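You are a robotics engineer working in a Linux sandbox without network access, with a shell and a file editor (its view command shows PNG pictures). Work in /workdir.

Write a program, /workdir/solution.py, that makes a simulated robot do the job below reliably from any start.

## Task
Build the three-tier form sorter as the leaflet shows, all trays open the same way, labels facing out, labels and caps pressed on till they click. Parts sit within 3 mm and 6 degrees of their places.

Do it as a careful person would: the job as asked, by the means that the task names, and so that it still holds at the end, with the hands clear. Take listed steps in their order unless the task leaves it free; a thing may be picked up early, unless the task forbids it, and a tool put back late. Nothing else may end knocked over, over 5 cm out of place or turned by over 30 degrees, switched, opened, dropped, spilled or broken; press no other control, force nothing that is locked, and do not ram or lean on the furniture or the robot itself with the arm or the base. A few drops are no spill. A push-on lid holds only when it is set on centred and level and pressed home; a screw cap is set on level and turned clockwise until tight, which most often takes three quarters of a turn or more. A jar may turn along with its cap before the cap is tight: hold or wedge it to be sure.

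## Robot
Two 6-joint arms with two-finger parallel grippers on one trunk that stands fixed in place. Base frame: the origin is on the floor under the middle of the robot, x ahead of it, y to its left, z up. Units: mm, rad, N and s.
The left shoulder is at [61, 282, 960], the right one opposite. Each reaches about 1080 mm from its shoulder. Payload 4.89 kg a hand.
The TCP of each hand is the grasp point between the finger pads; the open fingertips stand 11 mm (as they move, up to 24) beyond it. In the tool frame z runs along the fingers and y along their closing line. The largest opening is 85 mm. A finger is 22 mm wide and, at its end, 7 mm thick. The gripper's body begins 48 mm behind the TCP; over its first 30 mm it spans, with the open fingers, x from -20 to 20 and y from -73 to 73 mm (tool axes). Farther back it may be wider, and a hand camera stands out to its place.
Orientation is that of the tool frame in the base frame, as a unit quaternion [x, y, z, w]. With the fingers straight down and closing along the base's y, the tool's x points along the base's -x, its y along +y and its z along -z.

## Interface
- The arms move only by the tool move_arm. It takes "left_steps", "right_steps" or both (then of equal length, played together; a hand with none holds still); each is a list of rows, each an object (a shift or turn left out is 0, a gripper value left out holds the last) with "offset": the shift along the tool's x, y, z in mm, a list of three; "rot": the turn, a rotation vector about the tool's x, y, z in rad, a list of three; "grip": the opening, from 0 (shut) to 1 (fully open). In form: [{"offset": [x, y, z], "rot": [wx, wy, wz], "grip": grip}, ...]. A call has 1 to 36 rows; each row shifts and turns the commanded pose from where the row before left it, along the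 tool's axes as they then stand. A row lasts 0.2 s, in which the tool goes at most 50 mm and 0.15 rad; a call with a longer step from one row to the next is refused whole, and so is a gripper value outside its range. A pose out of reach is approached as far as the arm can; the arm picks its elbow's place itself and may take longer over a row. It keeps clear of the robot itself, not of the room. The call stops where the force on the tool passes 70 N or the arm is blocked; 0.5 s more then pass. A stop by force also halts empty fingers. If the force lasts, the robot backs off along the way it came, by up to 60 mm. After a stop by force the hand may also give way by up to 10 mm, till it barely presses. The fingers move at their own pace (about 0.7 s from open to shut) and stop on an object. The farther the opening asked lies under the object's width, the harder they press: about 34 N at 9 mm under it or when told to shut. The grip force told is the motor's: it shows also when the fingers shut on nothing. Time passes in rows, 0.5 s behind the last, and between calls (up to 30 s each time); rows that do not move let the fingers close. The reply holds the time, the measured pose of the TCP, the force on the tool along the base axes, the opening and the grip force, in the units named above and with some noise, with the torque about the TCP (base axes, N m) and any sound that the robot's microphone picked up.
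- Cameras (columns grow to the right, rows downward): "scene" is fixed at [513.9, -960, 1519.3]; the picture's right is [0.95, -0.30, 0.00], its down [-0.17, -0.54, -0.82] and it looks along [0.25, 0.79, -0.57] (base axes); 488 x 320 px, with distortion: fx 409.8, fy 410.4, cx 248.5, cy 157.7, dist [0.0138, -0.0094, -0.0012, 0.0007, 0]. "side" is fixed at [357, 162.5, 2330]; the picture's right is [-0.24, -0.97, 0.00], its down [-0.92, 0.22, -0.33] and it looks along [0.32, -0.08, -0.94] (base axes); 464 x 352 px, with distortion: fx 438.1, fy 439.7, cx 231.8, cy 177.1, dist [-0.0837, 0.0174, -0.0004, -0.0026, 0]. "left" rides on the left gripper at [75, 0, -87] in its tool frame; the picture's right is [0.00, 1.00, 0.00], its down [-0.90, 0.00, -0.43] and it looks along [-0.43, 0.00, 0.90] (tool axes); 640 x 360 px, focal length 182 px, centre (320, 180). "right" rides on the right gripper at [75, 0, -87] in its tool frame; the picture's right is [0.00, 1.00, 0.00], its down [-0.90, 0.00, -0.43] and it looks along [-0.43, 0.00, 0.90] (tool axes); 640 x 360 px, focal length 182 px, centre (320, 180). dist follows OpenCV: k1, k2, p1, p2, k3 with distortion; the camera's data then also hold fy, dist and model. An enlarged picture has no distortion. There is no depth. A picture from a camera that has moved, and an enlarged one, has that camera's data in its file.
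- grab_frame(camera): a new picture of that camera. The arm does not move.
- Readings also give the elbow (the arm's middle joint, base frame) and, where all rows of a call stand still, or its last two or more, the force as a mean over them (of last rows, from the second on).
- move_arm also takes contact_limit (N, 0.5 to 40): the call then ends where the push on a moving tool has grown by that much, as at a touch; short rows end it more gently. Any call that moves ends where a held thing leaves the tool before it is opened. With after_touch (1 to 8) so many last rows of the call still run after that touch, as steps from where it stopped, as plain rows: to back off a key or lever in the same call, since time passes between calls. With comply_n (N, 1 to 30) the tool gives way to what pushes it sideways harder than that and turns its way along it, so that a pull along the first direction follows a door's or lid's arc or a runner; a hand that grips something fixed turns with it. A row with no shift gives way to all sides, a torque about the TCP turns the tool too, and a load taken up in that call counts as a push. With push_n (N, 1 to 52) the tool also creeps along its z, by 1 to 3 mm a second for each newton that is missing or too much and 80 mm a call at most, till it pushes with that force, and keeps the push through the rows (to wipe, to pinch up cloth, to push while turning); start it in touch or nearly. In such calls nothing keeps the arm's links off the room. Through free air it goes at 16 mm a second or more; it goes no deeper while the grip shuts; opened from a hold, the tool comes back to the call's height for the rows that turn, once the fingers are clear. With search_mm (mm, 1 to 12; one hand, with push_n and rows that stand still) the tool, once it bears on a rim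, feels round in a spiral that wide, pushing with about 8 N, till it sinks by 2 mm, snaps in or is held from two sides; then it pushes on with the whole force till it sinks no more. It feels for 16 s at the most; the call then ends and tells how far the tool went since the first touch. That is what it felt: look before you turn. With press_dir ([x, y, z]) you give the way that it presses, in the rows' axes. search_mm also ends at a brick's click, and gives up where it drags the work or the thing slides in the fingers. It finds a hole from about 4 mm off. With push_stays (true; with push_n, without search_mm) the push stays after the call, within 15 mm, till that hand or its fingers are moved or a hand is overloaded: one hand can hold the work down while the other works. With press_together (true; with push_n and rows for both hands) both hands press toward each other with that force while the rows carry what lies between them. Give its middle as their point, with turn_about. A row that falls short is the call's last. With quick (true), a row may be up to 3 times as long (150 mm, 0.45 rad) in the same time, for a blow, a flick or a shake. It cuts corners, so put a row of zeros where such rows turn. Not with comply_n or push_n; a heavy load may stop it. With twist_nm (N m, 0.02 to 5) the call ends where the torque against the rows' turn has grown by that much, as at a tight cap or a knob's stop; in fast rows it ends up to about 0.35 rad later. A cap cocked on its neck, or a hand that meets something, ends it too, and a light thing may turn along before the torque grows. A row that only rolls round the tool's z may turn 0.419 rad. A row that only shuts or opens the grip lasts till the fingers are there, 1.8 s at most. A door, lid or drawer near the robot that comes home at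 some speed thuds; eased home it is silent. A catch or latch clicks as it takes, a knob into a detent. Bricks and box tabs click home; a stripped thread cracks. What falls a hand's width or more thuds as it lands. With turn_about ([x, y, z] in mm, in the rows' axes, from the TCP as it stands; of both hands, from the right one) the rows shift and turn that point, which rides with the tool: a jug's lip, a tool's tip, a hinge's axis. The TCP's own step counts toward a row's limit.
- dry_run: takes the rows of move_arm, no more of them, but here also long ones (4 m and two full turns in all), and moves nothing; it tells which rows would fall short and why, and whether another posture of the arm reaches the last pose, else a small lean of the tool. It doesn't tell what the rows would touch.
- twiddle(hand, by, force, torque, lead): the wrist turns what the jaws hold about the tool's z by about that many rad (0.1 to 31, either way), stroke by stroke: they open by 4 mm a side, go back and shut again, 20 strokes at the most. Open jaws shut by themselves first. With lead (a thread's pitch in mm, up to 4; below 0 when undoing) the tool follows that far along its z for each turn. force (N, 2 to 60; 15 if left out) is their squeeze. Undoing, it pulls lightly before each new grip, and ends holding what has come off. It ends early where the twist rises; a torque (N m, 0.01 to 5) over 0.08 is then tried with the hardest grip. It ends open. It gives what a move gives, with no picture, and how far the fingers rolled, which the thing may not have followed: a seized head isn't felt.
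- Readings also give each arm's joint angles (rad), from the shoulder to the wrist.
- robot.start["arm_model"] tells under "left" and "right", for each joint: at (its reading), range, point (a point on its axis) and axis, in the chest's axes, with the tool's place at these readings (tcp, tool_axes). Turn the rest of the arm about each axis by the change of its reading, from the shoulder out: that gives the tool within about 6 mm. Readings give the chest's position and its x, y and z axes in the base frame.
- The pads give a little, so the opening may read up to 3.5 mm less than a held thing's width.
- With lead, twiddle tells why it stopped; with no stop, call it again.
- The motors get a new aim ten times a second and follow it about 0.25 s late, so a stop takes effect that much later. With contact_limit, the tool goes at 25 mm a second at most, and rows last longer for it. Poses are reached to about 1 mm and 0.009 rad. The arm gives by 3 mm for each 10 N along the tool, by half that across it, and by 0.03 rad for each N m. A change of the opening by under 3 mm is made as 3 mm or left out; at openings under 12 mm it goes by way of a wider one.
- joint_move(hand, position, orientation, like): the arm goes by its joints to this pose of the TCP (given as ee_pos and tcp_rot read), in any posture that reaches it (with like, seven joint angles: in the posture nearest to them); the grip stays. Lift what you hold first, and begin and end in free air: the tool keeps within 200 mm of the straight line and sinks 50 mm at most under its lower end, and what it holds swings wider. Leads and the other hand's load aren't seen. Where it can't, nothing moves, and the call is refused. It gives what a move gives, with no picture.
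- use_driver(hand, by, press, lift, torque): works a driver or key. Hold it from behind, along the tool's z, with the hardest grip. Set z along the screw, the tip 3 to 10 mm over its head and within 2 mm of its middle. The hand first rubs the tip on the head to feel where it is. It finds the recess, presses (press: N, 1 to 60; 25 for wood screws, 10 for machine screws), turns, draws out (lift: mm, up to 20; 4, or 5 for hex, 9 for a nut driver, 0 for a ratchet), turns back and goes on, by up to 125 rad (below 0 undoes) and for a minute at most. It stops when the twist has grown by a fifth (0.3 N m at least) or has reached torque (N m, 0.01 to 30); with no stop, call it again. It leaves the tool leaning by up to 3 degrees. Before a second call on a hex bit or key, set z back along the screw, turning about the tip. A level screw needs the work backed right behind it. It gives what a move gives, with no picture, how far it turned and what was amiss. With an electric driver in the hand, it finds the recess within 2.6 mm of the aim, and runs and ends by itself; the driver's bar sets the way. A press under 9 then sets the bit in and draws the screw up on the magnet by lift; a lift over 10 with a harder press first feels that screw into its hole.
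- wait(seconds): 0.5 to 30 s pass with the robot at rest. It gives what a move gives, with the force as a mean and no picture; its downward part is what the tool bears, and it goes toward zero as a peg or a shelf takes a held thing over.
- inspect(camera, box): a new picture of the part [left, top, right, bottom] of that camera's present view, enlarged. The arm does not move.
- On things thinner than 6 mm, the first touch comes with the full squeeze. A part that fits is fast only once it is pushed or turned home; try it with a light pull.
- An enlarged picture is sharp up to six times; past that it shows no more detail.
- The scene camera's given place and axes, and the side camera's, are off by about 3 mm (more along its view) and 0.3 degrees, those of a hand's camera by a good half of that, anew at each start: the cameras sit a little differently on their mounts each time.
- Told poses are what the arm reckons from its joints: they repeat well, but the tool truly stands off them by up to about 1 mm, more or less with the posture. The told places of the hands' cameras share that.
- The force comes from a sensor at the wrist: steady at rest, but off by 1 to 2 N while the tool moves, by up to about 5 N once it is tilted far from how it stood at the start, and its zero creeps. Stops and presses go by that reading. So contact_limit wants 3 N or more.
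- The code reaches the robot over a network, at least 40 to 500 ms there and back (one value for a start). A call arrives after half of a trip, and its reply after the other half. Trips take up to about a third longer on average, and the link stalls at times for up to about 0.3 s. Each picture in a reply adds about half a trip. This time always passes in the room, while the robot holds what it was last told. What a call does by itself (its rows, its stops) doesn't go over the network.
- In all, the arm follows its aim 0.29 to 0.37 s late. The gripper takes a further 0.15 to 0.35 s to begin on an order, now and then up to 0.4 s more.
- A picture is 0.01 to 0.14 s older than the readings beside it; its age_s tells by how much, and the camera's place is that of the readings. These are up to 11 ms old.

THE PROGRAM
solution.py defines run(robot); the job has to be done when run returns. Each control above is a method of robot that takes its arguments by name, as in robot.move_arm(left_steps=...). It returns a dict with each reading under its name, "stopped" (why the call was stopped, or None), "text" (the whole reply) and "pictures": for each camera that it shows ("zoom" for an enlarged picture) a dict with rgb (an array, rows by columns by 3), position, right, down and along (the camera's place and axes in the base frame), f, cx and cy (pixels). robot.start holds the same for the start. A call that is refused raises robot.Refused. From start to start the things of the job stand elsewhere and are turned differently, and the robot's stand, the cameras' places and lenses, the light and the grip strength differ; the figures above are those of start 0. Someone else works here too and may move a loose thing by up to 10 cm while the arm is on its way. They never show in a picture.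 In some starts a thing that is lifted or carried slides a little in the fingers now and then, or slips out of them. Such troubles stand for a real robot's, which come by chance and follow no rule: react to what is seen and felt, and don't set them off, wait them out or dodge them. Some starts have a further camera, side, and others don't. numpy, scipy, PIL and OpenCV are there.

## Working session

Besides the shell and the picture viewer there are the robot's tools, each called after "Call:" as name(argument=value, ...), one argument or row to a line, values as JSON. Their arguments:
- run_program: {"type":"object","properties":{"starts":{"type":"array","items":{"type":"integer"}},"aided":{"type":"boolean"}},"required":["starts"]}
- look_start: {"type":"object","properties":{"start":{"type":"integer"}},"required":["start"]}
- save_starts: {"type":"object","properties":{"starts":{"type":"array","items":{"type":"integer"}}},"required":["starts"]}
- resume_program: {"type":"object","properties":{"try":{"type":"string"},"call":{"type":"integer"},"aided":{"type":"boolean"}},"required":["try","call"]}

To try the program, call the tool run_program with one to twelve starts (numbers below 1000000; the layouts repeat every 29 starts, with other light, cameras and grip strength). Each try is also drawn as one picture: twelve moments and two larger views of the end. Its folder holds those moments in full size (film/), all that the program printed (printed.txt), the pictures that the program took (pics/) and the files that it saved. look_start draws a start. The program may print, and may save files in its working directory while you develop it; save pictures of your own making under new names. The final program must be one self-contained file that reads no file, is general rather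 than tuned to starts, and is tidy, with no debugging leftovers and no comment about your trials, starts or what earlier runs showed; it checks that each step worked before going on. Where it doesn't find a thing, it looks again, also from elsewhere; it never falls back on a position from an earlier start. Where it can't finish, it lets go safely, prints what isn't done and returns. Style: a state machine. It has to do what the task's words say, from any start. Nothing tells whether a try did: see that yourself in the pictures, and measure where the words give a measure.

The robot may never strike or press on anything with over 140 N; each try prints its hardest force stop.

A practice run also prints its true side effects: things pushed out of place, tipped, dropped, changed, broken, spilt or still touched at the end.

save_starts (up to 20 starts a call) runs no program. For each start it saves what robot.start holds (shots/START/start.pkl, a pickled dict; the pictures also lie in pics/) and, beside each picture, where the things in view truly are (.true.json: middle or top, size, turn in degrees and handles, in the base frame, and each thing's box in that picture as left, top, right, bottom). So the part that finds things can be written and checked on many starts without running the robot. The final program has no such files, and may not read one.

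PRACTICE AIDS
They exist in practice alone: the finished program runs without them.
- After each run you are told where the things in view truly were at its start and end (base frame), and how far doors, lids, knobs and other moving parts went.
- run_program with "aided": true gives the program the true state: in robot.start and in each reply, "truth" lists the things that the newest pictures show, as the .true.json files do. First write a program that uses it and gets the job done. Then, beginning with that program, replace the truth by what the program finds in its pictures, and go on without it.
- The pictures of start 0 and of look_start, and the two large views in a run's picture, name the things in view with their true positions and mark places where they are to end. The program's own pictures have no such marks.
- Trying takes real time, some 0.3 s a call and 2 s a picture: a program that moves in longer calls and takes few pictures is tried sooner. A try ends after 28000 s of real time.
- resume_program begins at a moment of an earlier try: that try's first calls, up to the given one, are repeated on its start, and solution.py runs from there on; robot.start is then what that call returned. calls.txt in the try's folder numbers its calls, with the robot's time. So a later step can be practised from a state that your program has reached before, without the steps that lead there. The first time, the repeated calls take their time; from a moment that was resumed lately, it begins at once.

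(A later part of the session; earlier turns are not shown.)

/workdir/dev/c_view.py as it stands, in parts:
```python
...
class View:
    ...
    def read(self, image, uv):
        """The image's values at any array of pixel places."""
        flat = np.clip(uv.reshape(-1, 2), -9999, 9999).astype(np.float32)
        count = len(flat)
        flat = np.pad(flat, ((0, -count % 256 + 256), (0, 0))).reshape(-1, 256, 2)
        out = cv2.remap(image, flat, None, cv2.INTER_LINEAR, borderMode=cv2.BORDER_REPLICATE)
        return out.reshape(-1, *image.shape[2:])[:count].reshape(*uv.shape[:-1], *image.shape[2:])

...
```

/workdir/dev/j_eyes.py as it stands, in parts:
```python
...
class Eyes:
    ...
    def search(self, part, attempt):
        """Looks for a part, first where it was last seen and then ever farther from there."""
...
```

Call:
run_program(
  starts=[161,162,163,164,165,166,168,169,171,172,174,176],
)

```text
start 161: the program ran to its end; ended at 1460 s after 636 calls; force stops 0; side effects: none; picture: runs/051_start161/film.png
truly, at the start (base frame, mm): blue form tray middle [851.0, -68.0, 758.0], turned -95.0 degrees; riser middle [719.0, 339.0, 784.0], turned -93.0 degrees; riser middle [675.0, -428.0, 784.0], turned -96.0 degrees; riser middle [765.0, 337.0, 784.0], turned -93.0 degrees; riser middle [949.0, 326.0, 784.0], turned -93.0 degrees; green form tray middle [825.0, 183.0, 766.0], turned -93.0 degrees; riser middle [721.0, -433.0, 784.0], turned -96.0 degrees; riser middle [811.0, 334.0, 784.0], turned -93.0 degrees; riser middle [904.0, -453.0, 784.0], turned -96.0 degrees; riser middle [767.0, -438.0, 784.0], turned -96.0 degrees; red form tray middle [805.0, -291.0, 766.0], turned -96.0 degrees; divider middle [784.0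, -490.0, 768.0], turned -6.0 degrees; blue label clip middle [1039.0, 225.0, 746.0], turned 38.0 degrees; green label clip middle [723.0, 398.0, 754.0], turned 112.0 degrees; red label clip middle [868.0, 379.0, 754.0], turned -91.0 degrees; corner cap middle [981.0, 277.0, 749.0], turned -47.0 degrees
truly, at the end (base frame, mm): blue form tray middle [852.0, -68.0, 758.0], turned -95.0 degrees; riser middle [771.0, 30.0, 872.0], turned 125.0 degrees; riser middle [756.0, -151.0, 872.0], turned -15.0 degrees; riser middle [771.0, 30.0, 796.0], turned 105.0 degrees; riser middle [950.0, 15.0, 796.0], turned 145.0 degrees; green form tray middle [853.0, -68.0, 834.0], turned -95.0 degrees; riser middle [935.0, -166.0, 872.0], turned 145.0 degrees; riser middle [950.0, 15.0, 872.0], turned 168.0 degrees; riser middle [935.0, -166.0, 796.0], turned -74.0 degrees; riser middle [755.0, -151.0, 796.0], turned -38.0 degrees; red form tray middle [853.0, -68.0, 910.0], turned -95.0 degrees; divider middle [922.0, -73.0, 916.0], turned -95.0 degrees; blue label clip middle [738.0, -59.0, 766.0], turned -95.0 degrees; green label clip middle [738.0, -58.0, 842.0], turned -95.0 degrees; red label clip middle [738.0, -59.0, 918.0], turned -94.0 degrees; corner cap middle [771.0, 30.0, 931.0], turned 105.0 degrees
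Done: blue label
Done: rear left riser on the blue tray
Done: rear right riser on the blue tray
Done: front left riser on the blue tray
Done: front right riser on the blue tray
Setback: the left arm fell short: stopped in row 4 (left hand): the held thing left the tool; the commanded pose is now the measured one
The green tray has slipped out of the left hand
Done: green tray
Done: green label
Done: rear left riser on the green tray
Done: rear right riser on the green tray
Done: front left riser on the green tray
Done: front right riser on the green tray
Done: red tray
Setback: the divider does not go in
Done: divider
Done: red label
Done: rear left cap on the red tray
Done: rear right cap on the red tray
Done: front left cap on the red tray
Done: front right cap on the red tray
The sorter is built.

start 162: the program ran to its end; ended at 1098 s after 613 calls; force stops 0; side effects: none; picture: runs/051_start162/film.png
truly, at the start (base frame, mm): blue form tray middle [822.0, 77.0, 758.0], turned -79.0 degrees; riser middle [643.0, 447.0, 784.0], turned -85.0 degrees; riser middle [710.0, -329.0, 784.0], turned -85.0 degrees; riser middle [689.0, 451.0, 784.0], turned -85.0 degrees; riser middle [872.0, 469.0, 784.0], turned -85.0 degrees; green form tray middle [771.0, 308.0, 766.0], turned -85.0 degrees; riser middle [756.0, -325.0, 784.0], turned -85.0 degrees; riser middle [734.0, 455.0, 784.0], turned -85.0 degrees; riser middle [939.0, -310.0, 784.0], turned -85.0 degrees; riser middle [801.0, -321.0, 784.0], turned -85.0 degrees; red form tray middle [812.0, -170.0, 766.0], turned -85.0 degrees; divider middle [829.0, -369.0, 768.0], turned 5.0 degrees; blue label clip middle [842.0, 516.0, 758.0], turned 5.0 degrees; green label clip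 middle [663.0, 532.0, 751.0], turned 9.0 degrees; red label clip middle [753.0, 507.0, 758.0], turned 5.0 degrees; corner cap middle [933.0, 399.0, 749.0], turned 62.0 degrees
truly, at the end (base frame, mm): blue form tray middle [823.0, 78.0, 758.0], turned -79.0 degrees; riser middle [718.0, 149.0, 872.0], turned -179.0 degrees; riser middle [753.0, -29.0, 872.0], turned 1.0 degrees; riser middle [895.0, 184.0, 872.0], turned -138.0 degrees; riser middle [894.0, 184.0, 796.0], turned -65.0 degrees; green form tray middle [823.0, 78.0, 834.0], turned -79.0 degrees; riser middle [753.0, -29.0, 796.0], turned -39.0 degrees; riser middle [718.0, 149.0, 796.0], turned -137.0 degrees; riser middle [929.0, 6.0, 796.0], turned -59.0 degrees; riser middle [929.0, 6.0, 872.0], turned -159.0 degrees; red form tray middle [824.0, 78.0, 910.0], turned -79.0 degrees; divider middle [893.0, 91.0, 916.0], turned -79.0 degrees; blue label clip middle [710.0, 55.0, 766.0], turned -79.0 degrees; green label clip middle [711.0, 55.0, 842.0], turned -79.0 degrees; red label clip middle [711.0, 56.0, 918.0], turned -79.0 degrees; corner cap middle [718.0, 150.0, 931.0], turned 95.0 degrees
Done: blue label
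Setback: the left arm fell short: stopped in row 14 (left hand): the held thing left the tool; the commanded pose is now the measured one
The riser has slipped out of the left hand
Done: rear left riser on the blue tray
Done: rear right riser on the blue tray
Done: front left riser on the blue tray
Done: front right riser on the blue tray
Done: green tray
Done: green label
Done: rear left riser on the green tray
Done: rear right riser on the green tray
Done: front left riser on the green tray
Done: front right riser on the green tray
Done: red tray
Done: divider
Done: red label
Done: rear left cap on the red tray
Done: rear right cap on the red tray
Setback: the left arm fell short: stopped in row 24 (left hand): the held thing left the tool; the commanded pose is now the measured one
The cap has slipped out of the left hand
Done: front left cap on the red tray
Done: front right cap on the red tray
The sorter is built.

start 163: the program ran to its end; ended at 1174 s after 539 calls; force stops 0; side effects: none; picture: runs/051_start163/film.png
truly, at the start (base frame, mm): blue form tray middle [834.0, 15.0, 758.0], turned -90.0 degrees; riser middle [697.0, 399.0, 784.0], turned -90.0 degrees; riser middle [696.0, -377.0, 784.0], turned -88.0 degrees; riser middle [743.0, 399.0, 784.0], turned -90.0 degrees; riser middle [927.0, 400.0, 784.0], turned -90.0 degrees; green form tray middle [812.0, 250.0, 766.0], turned -90.0 degrees; riser middle [742.0, -375.0, 784.0], turned -88.0 degrees; riser middle [789.0, 400.0, 784.0], turned -90.0 degrees; riser middle [926.0, -368.0, 784.0], turned -88.0 degrees; riser middle [788.0, -374.0, 784.0], turned -88.0 degrees; red form tray middle [804.0, -223.0, 766.0], turned -88.0 degrees; divider middle [813.0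, -423.0, 768.0], turned 2.0 degrees; blue label clip middle [1012.0, 334.0, 746.0], turned 9.0 degrees; green label clip middle [722.0, 449.0, 758.0], turned 0.0 degrees; red label clip middle [662.0, 477.0, 750.0], turned 91.0 degrees; corner cap middle [988.0, 237.0, 749.0], turned -176.0 degrees
truly, at the end (base frame, mm): blue form tray middle [833.0, 14.0, 758.0], turned -90.0 degrees; riser middle [744.0, 105.0, 872.0], turned 171.0 degrees; riser middle [745.0, -78.0, 872.0], turned 10.0 degrees; riser middle [743.0, 105.0, 796.0], turned -149.0 degrees; riser middle [923.0, 106.0, 796.0], turned 151.0 degrees; green form tray middle [834.0, 14.0, 834.0], turned -90.0 degrees; riser middle [744.0, -77.0, 796.0], turned -30.0 degrees; riser middle [923.0, 106.0, 872.0], turned 70.0 degrees; riser middle [924.0, -76.0, 796.0], turned -69.0 degrees; riser middle [924.0, -76.0, 872.0], turned 130.0 degrees; red form tray middle [834.0, 14.0, 910.0], turned -90.0 degrees; divider middle [904.0, 14.0, 916.0], turned 90.0 degrees; blue label clip middle [718.0, 14.0, 766.0], turned -90.0 degrees; green label clip middle [719.0, 14.0, 842.0], turned -90.0 degrees; red label clip middle [719.0, 13.0, 918.0], turned -90.0 degrees; corner cap middle [745.0, -77.0, 931.0], turned -6.0 degrees
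Done: blue label
Done: rear left riser on the blue tray
Done: rear right riser on the blue tray
Done: front left riser on the blue tray
Done: front right riser on the blue tray
Done: green tray
Done: green label
Done: rear left riser on the green tray
Done: rear right riser on the green tray
Done: front left riser on the green tray
Done: front right riser on the green tray
Done: red tray
Done: divider
Done: red label
Done: rear left cap on the red tray
Done: rear right cap on the red tray
Done: front left cap on the red tray
Done: front right cap on the red tray
The sorter is built.

start 164: the program ran to its end; ended at 1321 s after 676 calls; force stops 0; side effects: none; picture: runs/051_start164/film.png
truly, at the start (base frame, mm): blue form tray middle [795.0, 63.0, 758.0], turned -85.0 degrees; riser middle [706.0, 450.0, 784.0], turned -91.0 degrees; riser middle [691.0, -333.0, 784.0], turned -90.0 degrees; riser middle [752.0, 449.0, 784.0], turned -91.0 degrees; riser middle [936.0, 446.0, 784.0], turned -91.0 degrees; green form tray middle [818.0, 298.0, 766.0], turned -91.0 degrees; riser middle [737.0, -333.0, 784.0], turned -90.0 degrees; riser middle [798.0, 448.0, 784.0], turned -91.0 degrees; riser middle [921.0, -335.0, 784.0], turned -90.0 degrees; riser middle [783.0, -334.0, 784.0], turned -90.0 degrees; red form tray middle [806.0, -184.0, 766.0], turned -90.0 degrees; divider middle [805.0, -384.0, 768.0], turned 0.0 degrees; blue label clip middle [912.0, 496.0, 758.0], turned -1.0 degrees; green label clip middle [679.0, 534.0, 752.0], turned 124.0 degrees; red label clip middle [843.0, 499.0, 754.0], turned 98.0 degrees; corner cap middle [1000.0, 460.0, 749.0], turned 34.0 degrees
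truly, at the end (base frame, mm): blue form tray middle [796.0, 64.0, 758.0], turned -85.0 degrees; riser middle [699.0, 147.0, 796.0], turned -143.0 degrees; riser middle [716.0, -34.0, 872.0], turned -25.0 degrees; riser middle [700.0, 147.0, 872.0], turned 175.0 degrees; riser middle [879.0, 163.0, 796.0], turned 154.0 degrees; green form tray middle [797.0, 64.0, 834.0], turned -85.0 degrees; riser middle [715.0, -34.0, 796.0], turned -25.0 degrees; riser middle [880.0, 162.0, 872.0], turned -144.0 degrees; riser middle [895.0, -19.0, 796.0], turned -64.0 degrees; riser middle [895.0, -19.0, 872.0], turned 136.0 degrees; red form tray middle [798.0, 64.0, 910.0], turned -85.0 degrees; divider middle [868.0, 69.0, 916.0], turned 95.0 degrees; blue label clip middle [682.0, 54.0, 766.0], turned -85.0 degrees; green label clip middle [683.0, 54.0, 842.0], turned -85.0 degrees; red label clip middle [684.0, 55.0, 918.0], turned -85.0 degrees; corner cap middle [880.0, 162.0, 932.0], turned 93.0 degrees
Done: blue label
Done: rear left riser on the blue tray
Done: rear right riser on the blue tray
Done: front left riser on the blue tray
Done: front right riser on the blue tray
Done: green tray
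Done: green label
Done: rear left riser on the green tray
Done: rear right riser on the green tray
Done: front left riser on the green tray
Done: front right riser on the green tray
Done: red tray
Done: divider
Done: red label
Setback: the cap does not click
Setback: the cap does not click
Setback: the cap does not click
Setback: the cap does not click
Setback: the cap does not click
Setback: the cap does not click
Setback: the cap does not go in
Setback: the cap does not go in
Setback: the cap does not go in
Setback: the cap does not go in
Setback: the cap does not go in
Setback: the cap does not go in
Setback: the cap does not go in
Not done: rear left cap on the red tray, rear right cap on the red tray, front left cap on the red tray, front right cap on the red tray

start 165: the program ran to its end; ended at 1102 s after 550 calls; force stops 0; side effects: none; picture: runs/051_start165/film.png
truly, at the start (base frame, mm): blue form tray middle [820.0, 11.0, 758.0], turned -95.0 degrees; riser middle [664.0, 410.0, 784.0], turned -92.0 degrees; riser middle [696.0, -386.0, 784.0], turned -86.0 degrees; riser middle [710.0, 408.0, 784.0], turned -92.0 degrees; riser middle [894.0, 401.0, 784.0], turned -92.0 degrees; green form tray middle [772.0, 255.0, 766.0], turned -92.0 degrees; riser middle [742.0, -383.0, 784.0], turned -86.0 degrees; riser middle [756.0, 406.0, 784.0], turned -92.0 degrees; riser middle [925.0, -370.0, 784.0], turned -86.0 degrees; riser middle [788.0, -380.0, 784.0], turned -86.0 degrees; red form tray middle [800.0, -228.0, 766.0], turned -86.0 degrees; divider middle [814.0, -428.0, 768.0], turned 4.0 degrees; blue label clip middle [981.0, 463.0, 746.0], turned -160.0 degrees; green label clip middle [700.0, 476.0, 754.0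], turned 120.0 degrees; red label clip middle [781.0, 455.0, 758.0], turned -2.0 degrees; corner cap middle [967.0, 233.0, 749.0], turned -113.0 degrees
truly, at the end (base frame, mm): blue form tray middle [821.0, 11.0, 758.0], turned -95.0 degrees; riser middle [740.0, 109.0, 872.0], turned 145.0 degrees; riser middle [726.0, -73.0, 872.0], turned 6.0 degrees; riser middle [920.0, 94.0, 872.0], turned 64.0 degrees; riser middle [919.0, 94.0, 796.0], turned 146.0 degrees; green form tray middle [822.0, 11.0, 834.0], turned -95.0 degrees; riser middle [725.0, -73.0, 796.0], turned -35.0 degrees; riser middle [739.0, 109.0, 796.0], turned 125.0 degrees; riser middle [904.0, -87.0, 796.0], turned -74.0 degrees; riser middle [905.0, -87.0, 872.0], turned 165.0 degrees; red form tray middle [823.0, 10.0, 910.0], turned -95.0 degrees; divider middle [893.0, 5.0, 916.0], turned -95.0 degrees; blue label clip middle [707.0, 20.0, 766.0], turned -95.0 degrees; green label clip middle [708.0, 20.0, 842.0], turned -95.0 degrees; red label clip middle [708.0, 20.0, 918.0], turned -95.0 degrees; corner cap middle [726.0, -73.0, 931.0], turned -136.0 degrees
Done: blue label
Done: rear left riser on the blue tray
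Done: rear right riser on the blue tray
Done: front left riser on the blue tray
Done: front right riser on the blue tray
Done: green tray
Done: green label
Done: rear left riser on the green tray
Done: rear right riser on the green tray
Done: front left riser on the green tray
Done: front right riser on the green tray
Done: red tray
Done: divider
Done: red label
Done: rear left cap on the red tray
Done: rear right cap on the red tray
Done: front left cap on the red tray
Done: front right cap on the red tray
The sorter is built.

start 166: the program ran to its end; ended at 1525 s after 672 calls; force stops 0; side effects: none; picture: runs/051_start166/film.png
truly, at the start (base frame, mm): blue form tray middle [854.0, -9.0, 758.0], turned -93.0 degrees; riser middle [750.0, 375.0, 784.0], turned -93.0 degrees; riser middle [707.0, -394.0, 784.0], turned -93.0 degrees; riser middle [796.0, 372.0, 784.0], turned -93.0 degrees; riser middle [980.0, 362.0, 784.0], turned -93.0 degrees; green form tray middle [856.0, 218.0, 766.0], turned -93.0 degrees; riser middle [753.0, -397.0, 784.0], turned -93.0 degrees; riser middle [842.0, 369.0, 784.0], turned -93.0 degrees; riser middle [936.0, -407.0, 784.0], turned -93.0 degrees; riser middle [798.0, -399.0, 784.0], turned -93.0 degrees; red form tray middle [830.0, -251.0, 766.0], turned -93.0 degrees; divider middle [819.0, -451.0, 768.0], turned -3.0 degrees; blue label clip middle [957.0, 413.0, 758.0], turned -3.0 degrees; green label clip middle [733.0, 449.0, 754.0], turned -114.0 degrees; red label clip middle [793.0, 432.0, 754.0], turned 162.0 degrees; corner cap middle [1039.0, 253.0, 749.0], turned -157.0 degrees
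truly, at the end (base frame, mm): blue form tray middle [854.0, -9.0, 758.0], turned -93.0 degrees; riser middle [770.0, 87.0, 796.0], turned -153.0 degrees; riser middle [760.0, -95.0, 872.0], turned 28.0 degrees; riser middle [770.0, 87.0, 872.0], turned 167.0 degrees; riser middle [949.0, 77.0, 796.0], turned -170.0 degrees; green form tray middle [854.0, -9.0, 834.0], turned -93.0 degrees; riser middle [760.0, -95.0, 796.0], turned 67.0 degrees; riser middle [950.0, 77.0, 872.0], turned 106.0 degrees; riser middle [940.0, -105.0, 796.0], turned -72.0 degrees; riser middle [939.0, -105.0, 872.0], turned 127.0 degrees; red form tray middle [854.0, -9.0, 910.0], turned -93.0 degrees; divider middle [924.0, -13.0, 916.0], turned 87.0 degrees; blue label clip middle [739.0, -3.0, 766.0], turned -93.0 degrees; green label clip middle [740.0, -3.0, 842.0], turned -93.0 degrees; red label clip middle [740.0, -2.0, 918.0], turned -93.0 degrees; corner cap middle [759.0, -95.0, 931.0], turned 125.0 degrees
Done: blue label
Done: rear left riser on the blue tray
Done: rear right riser on the blue tray
Done: front left riser on the blue tray
Done: front right riser on the blue tray
Setback: the left arm fell short: stopped in row 4 (left hand): the held thing left the tool; the commanded pose is now the measured one
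The green tray has slipped out of the left hand
Done: green tray
Done: green label
Done: rear left riser on the green tray
Done: rear right riser on the green tray
Done: front left riser on the green tray
Done: front right riser on the green tray
Done: red tray
Done: divider
Setback: the red label was not gripped as meant
Done: red label
Done: rear left cap on the red tray
Done: rear right cap on the red tray
Done: front left cap on the red tray
Done: front right cap on the red tray
The sorter is built.

start 168: the program ran to its end; ended at 1020 s after 551 calls; force stops 0; side effects: none; picture: runs/051_start168/film.png
truly, at the start (base frame, mm): blue form tray middle [830.0, 97.0, 758.0], turned -86.0 degrees; riser middle [665.0, 476.0, 784.0], turned -88.0 degrees; riser middle [686.0, -311.0, 784.0], turned -87.0 degrees; riser middle [711.0, 478.0, 784.0], turned -88.0 degrees; riser middle [895.0, 485.0, 784.0], turned -88.0 degrees; green form tray middle [770.0, 338.0, 766.0], turned 98.0 degrees; riser middle [732.0, -309.0, 784.0], turned -87.0 degrees; riser middle [757.0, 479.0, 784.0], turned -88.0 degrees; riser middle [916.0, -298.0, 784.0], turned -87.0 degrees; riser middle [778.0, -306.0, 784.0], turned -87.0 degrees; red form tray middle [792.0, -155.0, 766.0], turned -87.0 degrees; divider middle [804.0, -355.0, 768.0], turned 3.0 degrees; blue label clip middle [890.0, 531.0, 754.0], turned -38.0 degrees; green label clip middle [696.0, 542.0, 754.0], turned 50.0 degrees; red label clip middle [783.0, 565.0, 752.0], turned -68.0 degrees; corner cap middle [947.0, 480.0, 749.0], turned -125.0 degrees
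truly, at the end (base frame, mm): blue form tray middle [830.0, 96.0, 758.0], turned -86.0 degrees; riser middle [734.0, 180.0, 872.0], turned 174.0 degrees; riser middle [748.0, -2.0, 872.0], turned 14.0 degrees; riser middle [913.0, 193.0, 872.0], turned 36.0 degrees; riser middle [913.0, 194.0, 796.0], turned 174.0 degrees; green form tray middle [830.0, 96.0, 834.0], turned -86.0 degrees; riser middle [748.0, -1.0, 796.0], turned -27.0 degrees; riser middle [734.0, 181.0, 796.0], turned -144.0 degrees; riser middle [927.0, 12.0, 796.0], turned -86.0 degrees; riser middle [927.0, 12.0, 872.0], turned -169.0 degrees; red form tray middle [830.0, 96.0, 910.0], turned -86.0 degrees; divider middle [900.0, 100.0, 916.0], turned 94.0 degrees; blue label clip middle [716.0, 88.0, 766.0], turned -86.0 degrees; green label clip middle [716.0, 87.0, 842.0], turned -86.0 degrees; red label clip middle [716.0, 87.0, 918.0], turned -86.0 degrees; corner cap middle [914.0, 193.0, 931.0], turned 116.0 degrees
Done: blue label
Done: rear left riser on the blue tray
Done: rear right riser on the blue tray
Done: front left riser on the blue tray
Done: front right riser on the blue tray
Done: green tray
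Done: green label
Done: rear left riser on the green tray
Done: rear right riser on the green tray
Done: front left riser on the green tray
Done: front right riser on the green tray
Done: red tray
Done: divider
Done: red label
Done: rear left cap on the red tray
Done: rear right cap on the red tray
Done: front left cap on the red tray
Done: front right cap on the red tray
The sorter is built.

start 169: the program ran to its end; ended at 1560 s after 691 calls; force stops 0; side effects: none; picture: runs/051_start169/film.png
truly, at the start (base frame, mm): blue form tray middle [821.0, 57.0, 758.0], turned -87.0 degrees; riser middle [696.0, 431.0, 784.0], turned -88.0 degrees; riser middle [720.0, -339.0, 784.0], turned -88.0 degrees; riser middle [742.0, 432.0, 784.0], turned -88.0 degrees; riser middle [926.0, 438.0, 784.0], turned -88.0 degrees; green form tray middle [816.0, 285.0, 766.0], turned -88.0 degrees; riser middle [766.0, -337.0, 784.0], turned -88.0 degrees; riser middle [788.0, 434.0, 784.0], turned -88.0 degrees; riser middle [950.0, -331.0, 784.0], turned -88.0 degrees; riser middle [812.0, -336.0, 784.0], turned -88.0 degrees; red form tray middle [830.0, -185.0, 766.0], turned -88.0 degrees; divider middle [837.0, -385.0, 768.0], turned 2.0 degrees; blue label clip middle [1105.0, 427.0, 746.0], turned 91.0 degrees; green label clip middle [829.0, 504.0, 754.0], turned 99.0 degrees; red label clip middle [893.0, 522.0, 751.0], turned -167.0 degrees; corner cap middle [966.0, 430.0, 749.0], turned -148.0 degrees
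truly, at the end (base frame, mm): blue form tray middle [821.0, 57.0, 758.0], turned -87.0 degrees; riser middle [728.0, 142.0, 872.0], turned 173.0 degrees; riser middle [737.0, -39.0, 796.0], turned 74.0 degrees; riser middle [727.0, 143.0, 796.0], turned -147.0 degrees; riser middle [907.0, 152.0, 796.0], turned 33.0 degrees; green form tray middle [822.0, 56.0, 834.0], turned -87.0 degrees; riser middle [737.0, -39.0, 872.0], turned 33.0 degrees; riser middle [907.0, 152.0, 872.0], turned 8.0 degrees; riser middle [916.0, -29.0, 796.0], turned -82.0 degrees; riser middle [917.0, -29.0, 872.0], turned 133.0 degrees; red form tray middle [822.0, 57.0, 910.0], turned -87.0 degrees; divider middle [892.0, 59.0, 916.0], turned -87.0 degrees; blue label clip middle [707.0, 51.0, 766.0], turned -87.0 degrees; green label clip middle [707.0, 50.0, 842.0], turned -87.0 degrees; red label clip middle [708.0, 50.0, 918.0], turned -87.0 degrees; corner cap middle [907.0, 152.0, 931.0], turned -77.0 degrees
Done: blue label
Done: rear left riser on the blue tray
Done: rear right riser on the blue tray
Done: front left riser on the blue tray
Done: front right riser on the blue tray
Done: green tray
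Done: green label
Setback: the left arm fell short: stopped in row 9 (left hand): the held thing left the tool; the commanded pose is now the measured one
The riser has slipped out of the left hand
Done: rear left riser on the green tray
Done: rear right riser on the green tray
Done: front left riser on the green tray
Done: front right riser on the green tray
Done: red tray
Setback: the right arm fell short: stopped in row 31 (right hand): the held thing left the tool; the commanded pose is now the measured one
The divider has slipped out of the right hand
Done: divider
Done: red label
Setback: the left arm fell short: stopped in row 36 (left hand): the held thing left the tool; the commanded pose is now the measured one
The cap has slipped out of the left hand
Done: rear left cap on the red tray
Done: rear right cap on the red tray
Done: front left cap on the red tray
Done: front right cap on the red tray
The sorter is built.

start 171: the program ran to its end; ended at 997 s after 491 calls; force stops 0; side effects: none; picture: runs/051_start171/film.png
truly, at the start (base frame, mm): blue form tray middle [829.0, 58.0, 758.0], turned -92.0 degrees; riser middle [725.0, 450.0, 784.0], turned -88.0 degrees; riser middle [738.0, -337.0, 784.0], turned -86.0 degrees; riser middle [771.0, 451.0, 784.0], turned -88.0 degrees; riser middle [955.0, 456.0, 784.0], turned -88.0 degrees; green form tray middle [844.0, 303.0, 766.0], turned -88.0 degrees; riser middle [784.0, -333.0, 784.0], turned -86.0 degrees; riser middle [817.0, 452.0, 784.0], turned -88.0 degrees; riser middle [967.0, -319.0, 784.0], turned -86.0 degrees; riser middle [829.0, -330.0, 784.0], turned -86.0 degrees; red form tray middle [841.0, -179.0, 766.0], turned -86.0 degrees; divider middle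 [856.0, -378.0, 768.0], turned 4.0 degrees; blue label clip middle [929.0, 505.0, 758.0], turned 2.0 degrees; green label clip middle [730.0, 516.0, 754.0], turned 110.0 degrees; red label clip middle [855.0, 531.0, 754.0], turned -120.0 degrees; corner cap middle [863.0, 453.0, 767.0], turned -178.0 degrees
truly, at the end (base frame, mm): blue form tray middle [829.0, 58.0, 758.0], turned -92.0 degrees; riser middle [743.0, 152.0, 796.0], turned -131.0 degrees; riser middle [737.0, -30.0, 796.0], turned -34.0 degrees; riser middle [743.0, 152.0, 872.0], turned 168.0 degrees; riser middle [923.0, 146.0, 796.0], turned 148.0 degrees; green form tray middle [830.0, 58.0, 834.0], turned -92.0 degrees; riser middle [737.0, -30.0, 872.0], turned 8.0 degrees; riser middle [923.0, 146.0, 872.0], turned 48.0 degrees; riser middle [917.0, -36.0, 796.0], turned -72.0 degrees; riser middle [917.0, -36.0, 872.0], turned 147.0 degrees; red form tray middle [829.0, 58.0, 910.0], turned -92.0 degrees; divider middle [899.0, 56.0, 916.0], turned 88.0 degrees; blue label clip middle [715.0, 62.0, 766.0], turned -92.0 degrees; green label clip middle [715.0, 62.0, 842.0], turned -92.0 degrees; red label clip middle [715.0, 62.0, 918.0], turned -92.0 degrees; corner cap middle [743.0, 152.0, 931.0], turned 38.0 degrees
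Done: blue label
Done: rear left riser on the blue tray
Done: rear right riser on the blue tray
Done: front left riser on the blue tray
Done: front right riser on the blue tray
Done: green tray
Done: green label
Done: rear left riser on the green tray
Done: rear right riser on the green tray
Done: front left riser on the green tray
Done: front right riser on the green tray
Done: red tray
Done: divider
Done: red label
Done: rear left cap on the red tray
Done: rear right cap on the red tray
Done: front left cap on the red tray
Done: front right cap on the red tray
The sorter is built.

start 172: the program ran to its end; ended at 1025 s after 544 calls; force stops 0; side effects: none; picture: runs/051_start172/film.png
truly, at the start (base frame, mm): blue form tray middle [800.0, -13.0, 758.0], turned -95.0 degrees; riser middle [694.0, 389.0, 784.0], turned -93.0 degrees; riser middle [645.0, -390.0, 784.0], turned -93.0 degrees; riser middle [740.0, 387.0, 784.0], turned -93.0 degrees; riser middle [924.0, 377.0, 784.0], turned -93.0 degrees; green form tray middle [801.0, 233.0, 766.0], turned -93.0 degrees; riser middle [691.0, -393.0, 784.0], turned -93.0 degrees; riser middle [786.0, 384.0, 784.0], turned -93.0 degrees; riser middle [875.0, -401.0, 784.0], turned -93.0 degrees; riser middle [737.0, -395.0, 784.0], turned -93.0 degrees; red form tray middle [767.0, -246.0, 766.0], turned -93.0 degrees; divider middle [758.0, -446.0, 768.0], turned -3.0 degrees; blue label clip middle [1038.0, 295.0, 746.0], turned 26.0 degrees; green label clip middle [738.0, 459.0, 754.0], turned 83.0 degrees; red label clip middle [874.0, 461.0, 752.0], turned -171.0 degrees; corner cap middle [868.0, 336.0, 757.0], turned -120.0 degrees
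truly, at the end (base frame, mm): blue form tray middle [801.0, -13.0, 758.0], turned -95.0 degrees; riser middle [720.0, 85.0, 796.0], turned 105.0 degrees; riser middle [705.0, -96.0, 872.0], turned 5.0 degrees; riser middle [721.0, 85.0, 872.0], turned 5.0 degrees; riser middle [899.0, 69.0, 796.0], turned 145.0 degrees; green form tray middle [802.0, -13.0, 834.0], turned -95.0 degrees; riser middle [704.0, -96.0, 796.0], turned -35.0 degrees; riser middle [900.0, 69.0, 872.0], turned 45.0 degrees; riser middle [883.0, -112.0, 796.0], turned -114.0 degrees; riser middle [884.0, -112.0, 872.0], turned 6.0 degrees; red form tray middle [802.0, -14.0, 910.0], turned -95.0 degrees; divider middle [872.0, -19.0, 916.0], turned -95.0 degrees; blue label clip middle [687.0, -3.0, 766.0], turned -95.0 degrees; green label clip middle [688.0, -3.0, 842.0], turned -95.0 degrees; red label clip middle [688.0, -4.0, 918.0], turned -95.0 degrees; corner cap middle [900.0, 69.0, 931.0], turned -26.0 degrees
Done: blue label
Done: rear left riser on the blue tray
Done: rear right riser on the blue tray
Done: front left riser on the blue tray
Done: front right riser on the blue tray
Done: green tray
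Done: green label
Done: rear left riser on the green tray
Done: rear right riser on the green tray
Done: front left riser on the green tray
Done: front right riser on the green tray
Done: red tray
Done: divider
Done: red label
Done: rear left cap on the red tray
Done: rear right cap on the red tray
Done: front left cap on the red tray
Done: front right cap on the red tray
The sorter is built.

start 174: the program ran to its end; ended at 1313 s after 611 calls; force stops 0; side effects: none; picture: runs/051_start174/film.png
truly, at the start (base frame, mm): blue form tray middle [830.0, 50.0, 758.0], turned -96.0 degrees; riser middle [713.0, 444.0, 784.0], turned -93.0 degrees; riser middle [672.0, -347.0, 784.0], turned -88.0 degrees; riser middle [759.0, 442.0, 784.0], turned -93.0 degrees; riser middle [943.0, 432.0, 784.0], turned -93.0 degrees; green form tray middle [819.0, 288.0, 766.0], turned -93.0 degrees; riser middle [718.0, -345.0, 784.0], turned -88.0 degrees; riser middle [805.0, 439.0, 784.0], turned -93.0 degrees; riser middle [902.0, -339.0, 784.0], turned -88.0 degrees; riser middle [764.0, -344.0, 784.0], turned -88.0 degrees; red form tray middle [782.0, -193.0, 766.0], turned -88.0 degrees; divider middle [789.0, -393.0, 768.0], turned 2.0 degrees; blue label clip middle [1090.0, 369.0, 746.0], turned -132.0 degrees; green label clip middle [927.0, 521.0, 750.0], turned -173.0 degrees; red label clip middle [856.0, 513.0, 754.0], turned -67.0 degrees; corner cap middle [851.0, 437.0, 767.0], turned 177.0 degrees
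truly, at the end (base frame, mm): blue form tray middle [831.0, 50.0, 758.0], turned -96.0 degrees; riser middle [754.0, 151.0, 872.0], turned 143.0 degrees; riser middle [733.0, -30.0, 872.0], turned 4.0 degrees; riser middle [753.0, 150.0, 796.0], turned 118.0 degrees; riser middle [932.0, 130.0, 796.0], turned 164.0 degrees; green form tray middle [832.0, 50.0, 834.0], turned -96.0 degrees; riser middle [733.0, -31.0, 796.0], turned -37.0 degrees; riser middle [932.0, 130.0, 872.0], turned 44.0 degrees; riser middle [911.0, -51.0, 796.0], turned -74.0 degrees; riser middle [912.0, -50.0, 872.0], turned 144.0 degrees; red form tray middle [833.0, 50.0, 910.0], turned -96.0 degrees; divider middle [903.0, 42.0, 916.0], turned 84.0 degrees; blue label clip middle [717.0, 63.0, 766.0], turned -97.0 degrees; green label clip middle [718.0, 63.0, 842.0], turned -96.0 degrees; red label clip middle [719.0, 63.0, 918.0], turned -96.0 degrees; corner cap middle [933.0, 130.0, 931.0], turned 73.0 degrees
Done: blue label
Done: rear left riser on the blue tray
Done: rear right riser on the blue tray
Done: front left riser on the blue tray
Done: front right riser on the blue tray
Done: green tray
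Done: green label
Done: rear left riser on the green tray
Done: rear right riser on the green tray
Done: front left riser on the green tray
Done: front right riser on the green tray
Done: red tray
Done: divider
Done: red label
Done: rear left cap on the red tray
Done: rear right cap on the red tray
Done: front left cap on the red tray
Setback: the left arm fell short: stopped in row 26 (left hand): the held thing left the tool; the commanded pose is now the measured one
The cap has slipped out of the left hand
Done: front right cap on the red tray
The sorter is built.

start 176: the program ran to its end; ended at 1341 s after 683 calls; force stops 0; side effects: none; picture: runs/051_start176/film.png
truly, at the start (base frame, mm): blue form tray middle [774.0, -15.0, 758.0], turned -90.0 degrees; riser middle [689.0, 371.0, 784.0], turned -93.0 degrees; riser middle [670.0, -410.0, 784.0], turned -92.0 degrees; riser middle [734.0, 369.0, 784.0], turned -93.0 degrees; riser middle [918.0, 361.0, 784.0], turned -93.0 degrees; green form tray middle [796.0, 216.0, 766.0], turned -93.0 degrees; riser middle [716.0, -411.0, 784.0], turned -92.0 degrees; riser middle [780.0, 367.0, 784.0], turned -93.0 degrees; riser middle [900.0, -417.0, 784.0], turned -92.0 degrees; riser middle [762.0, -413.0, 784.0], turned -92.0 degrees; red form tray middle [790.0, -264.0, 766.0], turned -92.0 degrees; divider middle [783.0, -463.0, 768.0], turned -2.0 degrees; blue label clip middle [1084.0, 218.0, 746.0], turned 33.0 degrees; green label clip middle [916.0, 443.0, 752.0], turned -146.0 degrees; red label clip middle [769.0, 433.0, 754.0], turned 141.0 degrees; corner cap middle [973.0, 202.0, 749.0], turned 92.0 degrees
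truly, at the end (base frame, mm): blue form tray middle [775.0, -14.0, 758.0], turned -90.0 degrees; riser middle [686.0, 76.0, 796.0], turned -149.0 degrees; riser middle [686.0, -106.0, 796.0], turned 71.0 degrees; riser middle [686.0, 76.0, 872.0], turned -99.0 degrees; riser middle [865.0, 77.0, 796.0], turned -32.0 degrees; green form tray middle [776.0, -15.0, 834.0], turned -90.0 degrees; riser middle [687.0, -106.0, 872.0], turned 30.0 degrees; riser middle [865.0, 77.0, 872.0], turned 50.0 degrees; riser middle [866.0, -105.0, 796.0], turned 32.0 degrees; riser middle [866.0, -105.0, 872.0], turned 72.0 degrees; red form tray middle [776.0, -15.0, 910.0], turned -90.0 degrees; divider middle [846.0, -15.0, 916.0], turned 90.0 degrees; blue label clip middle [661.0, -15.0, 766.0], turned -90.0 degrees; green label clip middle [661.0, -15.0, 842.0], turned -90.0 degrees; red label clip middle [661.0, -16.0, 918.0], turned -90.0 degrees; corner cap middle [687.0, -106.0, 931.0], turned -109.0 degrees
Done: blue label
Done: rear left riser on the blue tray
Done: rear right riser on the blue tray
Done: front left riser on the blue tray
Done: front right riser on the blue tray
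Done: green tray
Done: green label
Done: rear left riser on the green tray
Done: rear right riser on the green tray
Setback: the left arm fell short: stopped in row 9 (left hand): the held thing left the tool; the commanded pose is now the measured one
The riser has slipped out of the left hand
Done: front left riser on the green tray
Done: front right riser on the green tray
Done: red tray
Setback: the right arm fell short: stopped in row 4 (right hand): the held thing left the tool; the commanded pose is now the measured one
The divider has slipped out of the right hand
Done: divider
Done: red label
Done: rear left cap on the red tray
Setback: the right arm fell short: stopped in row 13 (right hand): the held thing left the tool; the commanded pose is now the measured one
The cap has slipped out of the right hand
Done: rear right cap on the red tray
Setback: the right arm fell short: stopped in row 21 (right hand): the held thing left the tool; the commanded pose is now the measured one
The cap has slipped out of the right hand
Done: front left cap on the red tray
Done: front right cap on the red tray
The sorter is built.
```

```bash
cd /workdir && cp old/final_046.py solution.py
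```

```text
(no output)
```

```bash
cd /workdir && n=$(grep -n "move rear left cap" runs/051_start164/log.txt | head -1 | cut -d: -f1); tail -n +$n runs/051_start164/log.txt | grep -v "refit .* tray\|sighting\|at home\|== choose" | cut -c1-190 | head -110
```

```text
 367 move rear left cap on the red tray left 2.49 18.00 False <1001.9 460.4 769.7 x[0.81 0.55 0.2 ] z[ 0.16  0.11 -0.98]> <741.0 309.1 757.0 x[-0.  0. -1.] z[-0.85  0.52  0.  ]>
 367 == fetch t=707 cpu=126
 369 refit cap [0.1 0.4 -0.2] [-0.0 0.0 -0.006] 0.71 95 1.00
 372 gripped False [-0.1 0.4 -0.5] [-0.002 0.004 0.002] 18.00 [-0.3 -0.3 -0.2]
 373 == carry t=729 cpu=126
 375 in hand cap [0.4 -0.2 -0.4] [-0.0 -0.01 0.0] 0.56 0.56 93
 375 == set_down t=735 cpu=126
 377 laid True [0.6 0.2 -0.6] [-0.001 -0.001 0.001] [0.2 0.2 0.2]
 379 == examine t=742 cpu=126
 385 recognised cap <740.9 307.6 757.0 x[ 0. -0. -1.] z[-0.86  0.51 -0.  ]> 2.46 0.44 False False
 385 plan cap 4.58 1.29 5.88 2.37
 385 move rear left cap on the red tray left 4.58 18.00 True <725.8 316.5 772.2 x[ 0.33 -0.2   0.92] z[ 0.79 -0.47 -0.38]> <879.0 162.5 935.0 x[1.   0.09 0.  ] z[0. 0. 1.]>
 385 == fetch t=752 cpu=128
 387 refit cap [0.2 0.5 -0.1] [-0.001 -0.001 -0.013] 0.72 94 1.00
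 390 gripped False [-0.0 0.2 -0.8] [-0.006 -0.002 0.001] 17.50 [-0.6 0.5 -2.7]
 391 == carry t=766 cpu=128
 394 in hand cap [0.0 -0.3 0.2] [0.002 -0.004 0.0] 0.56 0.56 90
 394 == line_up t=777 cpu=129
 397 in hand cap [-0.1 -0.0 0.4] [0.004 -0.005 -0.0] 0.57 0.57 88
 397 == insert t=779 cpu=129
 398 over [0.1 -0.4 11.3] [0.003 0.004 0.004] [0.5 -0.3 -1.0]
 399 down True [0.2 0.2 2.3] [-0.003 -0.002 -0.003] [0.1 0.3 0.1]
 400    reply {'heard': 'snap'}
 401 == check t=785 cpu=129
 402 refit cap [0.1 -0.3 1.6] [0.004 -0.013 0.0] 0.64 79 1.00
 402 == press t=785 cpu=129
 405 touch left True [0.5 0.4 0.3] [0.8 -0.4 0.7]
 406 pushed 18 [0.7 0.2 -0.3] [-1.7 0.2 17.3] False None
 407 pushed 30 [0.9 0.2 -0.7] [-2.4 0.3 30.3] False None
 408 pushed 42 [0.4 -0.0 -1.1] [-0.9 0.3 41.2] False None
 409 pushed 52 [0.6 -0.0 -1.4] [-2.3 1.1 53.0] False None
 410 pushed 52 [0.7 -0.2 -1.4] [-1.9 0.9 51.5] False None
 412 SETBACK the cap does not click 
 412 == recover t=804 cpu=129
 416 shoved [-0.4 -0.8 -0.0] 0.85 0.85 345
 416 shoved [-0.2 -0.3 0.0] 0.85 0.84 701
 416 == examine t=812 cpu=131
 423 == press t=827 cpu=131
 426 touch left True [0.4 0.2 0.3] [-0.1 -0.4 1.0]
 427 pushed 18 [0.4 0.3 -0.4] [-1.8 0.1 18.2] False None
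 428 pushed 30 [0.4 -0.0 -0.8] [-1.8 2.3 29.0] False None
 429 pushed 42 [0.3 -0.0 -1.1] [-0.9 1.6 41.0] False None
 430 pushed 52 [0.4 -0.1 -1.4] [-2.0 1.7 52.6] False None
 431 pushed 52 [0.4 -0.2 -1.4] [-1.7 1.8 52.4] False None
 433 SETBACK the cap does not click 
 433 == recover t=846 cpu=131
 438 shoved [-0.8 -0.9 0.0] 0.85 0.85 469
 438 shoved [-0.01 -0.154 -0.008] 0.81 0.83 643
 438 == examine t=854 cpu=133
 445 == press t=869 cpu=133
 448 touch left True [-0.4 -0.0 0.3] [-0.1 -1.0 1.3]
 449 pushed 18 [-0.4 -0.3 -0.4] [-1.6 -0.1 18.4] False None
 450 pushed 30 [-0.1 -0.4 -0.8] [-2.6 0.6 29.8] False None
 451 pushed 42 [-0.2 -0.4 -1.0] [-1.5 1.3 41.6] False None
 452 pushed 52 [-0.2 -0.5 -1.3] [-2.0 1.6 52.9] False None
 453 pushed 52 [-0.1 -0.6 -1.2] [-2.2 2.1 51.4] False None
 455 SETBACK the cap does not click 
 455 == recover t=889 cpu=133
 459 shoved [-0.7 -0.5 -0.0] 0.84 0.83 380
 459 shoved [-0.0 -0.6 -0.0] 0.81 0.79 612
 459 == examine t=896 cpu=134
 466 == press t=912 cpu=134
 469 touch left True [-0.5 -0.1 0.3] [-0.6 -0.4 1.0]
 470 pushed 18 [-0.3 0.0 -0.3] [-1.6 0.3 17.7] False None
 471 pushed 30 [-0.0 -0.1 -0.7] [-2.3 0.2 29.1] False None
 472 pushed 42 [-0.3 -0.1 -1.1] [-1.9 1.1 41.6] False None
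 473 pushed 52 [-0.3 -0.2 -1.3] [-2.8 1.7 51.5] False None
 474 pushed 52 [-0.2 -0.2 -1.4] [-3.2 1.5 53.3] False None
 476 SETBACK the cap does not click 
 476 == recover t=931 cpu=135
 480 shoved [-0.4 -0.7 -0.0] 0.84 0.83 349
 480 shoved [-0.2 -0.4 0.0] 0.85 0.83 699
 480 == examine t=938 cpu=137
 487 == press t=953 cpu=137
 490 touch left True [0.1 0.3 0.2] [-0.9 -0.6 1.4]
 491 pushed 18 [0.2 0.4 -0.4] [-1.7 0.3 18.2] False None
 492 pushed 30 [0.5 0.3 -0.8] [-2.6 0.8 29.2] False None
 493 pushed 42 [0.4 0.2 -1.1] [-3.1 2.3 41.8] False None
 494 pushed 52 [0.0 0.2 -1.3] [-2.3 1.8 51.9] False None
 495 pushed 52 [0.0 0.2 -1.3] [-2.1 2.0 51.7] False None
 497 SETBACK the cap does not click 
 497 == recover t=972 cpu=137
 501 shoved [-0.6 -0.9 0.0] 0.86 0.86 470
 501 shoved [0.2 -0.1 -0.0] 0.81 0.81 642
 501 == examine t=979 cpu=139
 508 == press t=995 cpu=140
 511 touch left True [0.0 -0.3 0.4] [-0.4 -0.6 1.2]
 512 pushed 18 [-0.4 -0.2 -0.4] [-1.4 -0.3 16.7] False None
 513 pushed 30 [0.0 -0.3 -0.8] [-2.9 0.6 29.9] False None
 514 pushed 42 [0.4 -0.3 -1.0] [-4.1 1.1 42.1] False None
 515 pushed 52 [-0.2 -0.3 -1.4] [-2.1 1.1 52.3] False None
 516 pushed 52 [-0.2 -0.4 -1.4] [-2.0 1.3 52.3] False None
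 518 SETBACK the cap does not click 
 518 == recover t=1014 cpu=140
 522 shoved [-0.6 -0.3 0.0] 0.83 0.82 385
 522 shoved [-0.4 -0.6 0.0] 0.79 0.78 699
 522 == search t=1022 cpu=142
 535 unrecognised cap [865.8 161.0 751.7] 1.18
 541 recognised cap <995.5 372.7 749.0 x[ 0. -0. -1.] z[-0.46  0.89 -0.  ]> 2.47 0.53 True False
 541 plan cap 2.88 9.49 inf 1.62
 541 move rear left cap on the red tray left 2.88 18.00 False <995.7 372.3 769.7 x[ 0.45 -0.87  0.2 ] z[ 0.09 -0.17 -0.98]> <741.0 309.1 757.0 x[-0.  0. -1.] z[-0.85  0.52  0.  ]>
 541 == fetch t=1056 cpu=157
 543 refit cap [0.2 -0.4 -0.2] [0.0 0.0 0.003] 0.78 105 0.94
 546 gripped False [0.114 0.046 0.098] [-0.002 -0.003 -0.005] 18.00 [0.3 -0.2 -0.2]
 547 == carry t=1079 cpu=157
 549 in hand cap [-0.1 0.3 -0.2] [0.0 -0.0 0.006] 0.62 0.62 102
 549 == set_down t=1082 cpu=157
 551 laid True [-0.1 -0.0 -0.2] [-0.001 0.001 0.002] [-0.4 -1.1 0.7]
 553 == examine t=1089 cpu=157
 559 recognised cap <740.4 307.8 757.0 x[ 0. -0. -1.] z[-0.86  0.5  -0.  ]> 2.58 0.52 True False
```

```bash
cd /workdir && cat > tmp/clk.py <<'E'
import glob,re,numpy as np,collections
rows=collections.defaultdict(list); where=collections.Counter()
for f in sorted(glob.glob('runs/0[345]*/log.txt')):
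    name=None; state=None; cur=None; prev=''
    L=open(f).read().splitlines()
    for i,l in enumerate(L):
        m=re.match(r'\s*\d+ move (.*?) (left|right) \d',l)
        if m: name='cap' if ' cap ' in m[1] else 'label' if 'label' in m[1] else 'other'
        m=re.match(r'\s*\d+ == (\w+)',l)
        if m: state=m[1]
        if 'heard' in l:
            nxt=next((x for x in L[i+1:] if 'reply' not in x),'').split()
            where[(re.search(r"'heard': '(.*?)'",l)[1],name,state,prev.split()[1] if prev else '',nxt[1] if nxt else '')]+=1
        m=re.match(r'\s*\d+ touch \w+ (\w+) \[(.*?)\]',l)
        if m: cur=float(m[2].split()[2]); rows[name,'touch'].append(cur)
        m=re.match(r'\s*\d+ pushed (\d+) \[(.*?)\] \[.*?\] (\w+)',l)
        if m and '164' not in f: rows[name,m[1],m[3]].append(float(m[2].split()[2]))
        if 'reply' not in l: prev=l
for k in sorted(rows,key=str): v=np.array(rows[k]); print(k,len(v),np.percentile(v,[0,5,50,95,100]).round(1))
for k,v in sorted(where.items(),key=str): print(k,v)
E
python3 tmp/clk.py
```

```text
('cap', '18', 'False') 194 [-2.6 -1.6 -0.2  1.   1.7]
('cap', '18', 'True') 129 [-3.9 -2.6 -1.2 -0.1  0.8]
('cap', '30', 'True') 194 [-3.9 -2.7 -1.4 -0.2  0.6]
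('cap', 'touch') 330 [-2.1 -0.5  0.6  1.5  2.2]
('label', '18', 'False') 157 [-0.9  0.   0.8  1.6  2.2]
('label', '18', 'True') 91 [-2.4 -1.4 -0.2  0.6  1.1]
('label', '30', 'True') 157 [-2.4 -1.4 -0.4  0.4  0.8]
('label', 'touch') 253 [-1.   0.3  1.2  2.   2.5]
('other', '15', 'False') 83 [-3.2 -2.3 -1.1 14.7 16.3]
('other', 'touch') 85 [-3.  -2.1 -0.9 14.9 16.7]
('snap', 'cap', 'insert', 'down', '==') 1
('snap', 'cap', 'insert', 'over', 'down') 4
('snap', 'cap', 'press', '==', 'touch') 1
('snap', 'cap', 'press', 'pushed', 'pushed') 194
('snap', 'cap', 'press', 'touch', 'pushed') 129
('snap', 'label', 'insert', 'over', 'down') 17
('snap', 'label', 'press', '==', 'touch') 3
('snap', 'label', 'press', 'pushed', 'pushed') 158
('snap', 'label', 'press', 'touch', 'pushed') 92
('thud', 'cap', 'carry', '==', 'INJECTED') 3
('thud', 'cap', 'carry', '==', 'SETBACK') 3
('thud', 'label', 'carry', '==', 'INJECTED') 10
('thud', 'label', 'carry', '==', 'SETBACK') 3
('thud', 'label', 'lay_out', '==', 'INJECTED') 2
('thud', 'other', 'carry', '==', 'INJECTED') 12
('thud', 'other', 'carry', '==', 'SETBACK') 8
('thud', 'other', 'fetch', 'gripped', 'SETBACK') 1
('thud, thud', 'label', 'carry', '==', 'INJECTED') 1
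('thud, thud', 'label', 'carry', '==', 'SETBACK') 1
```

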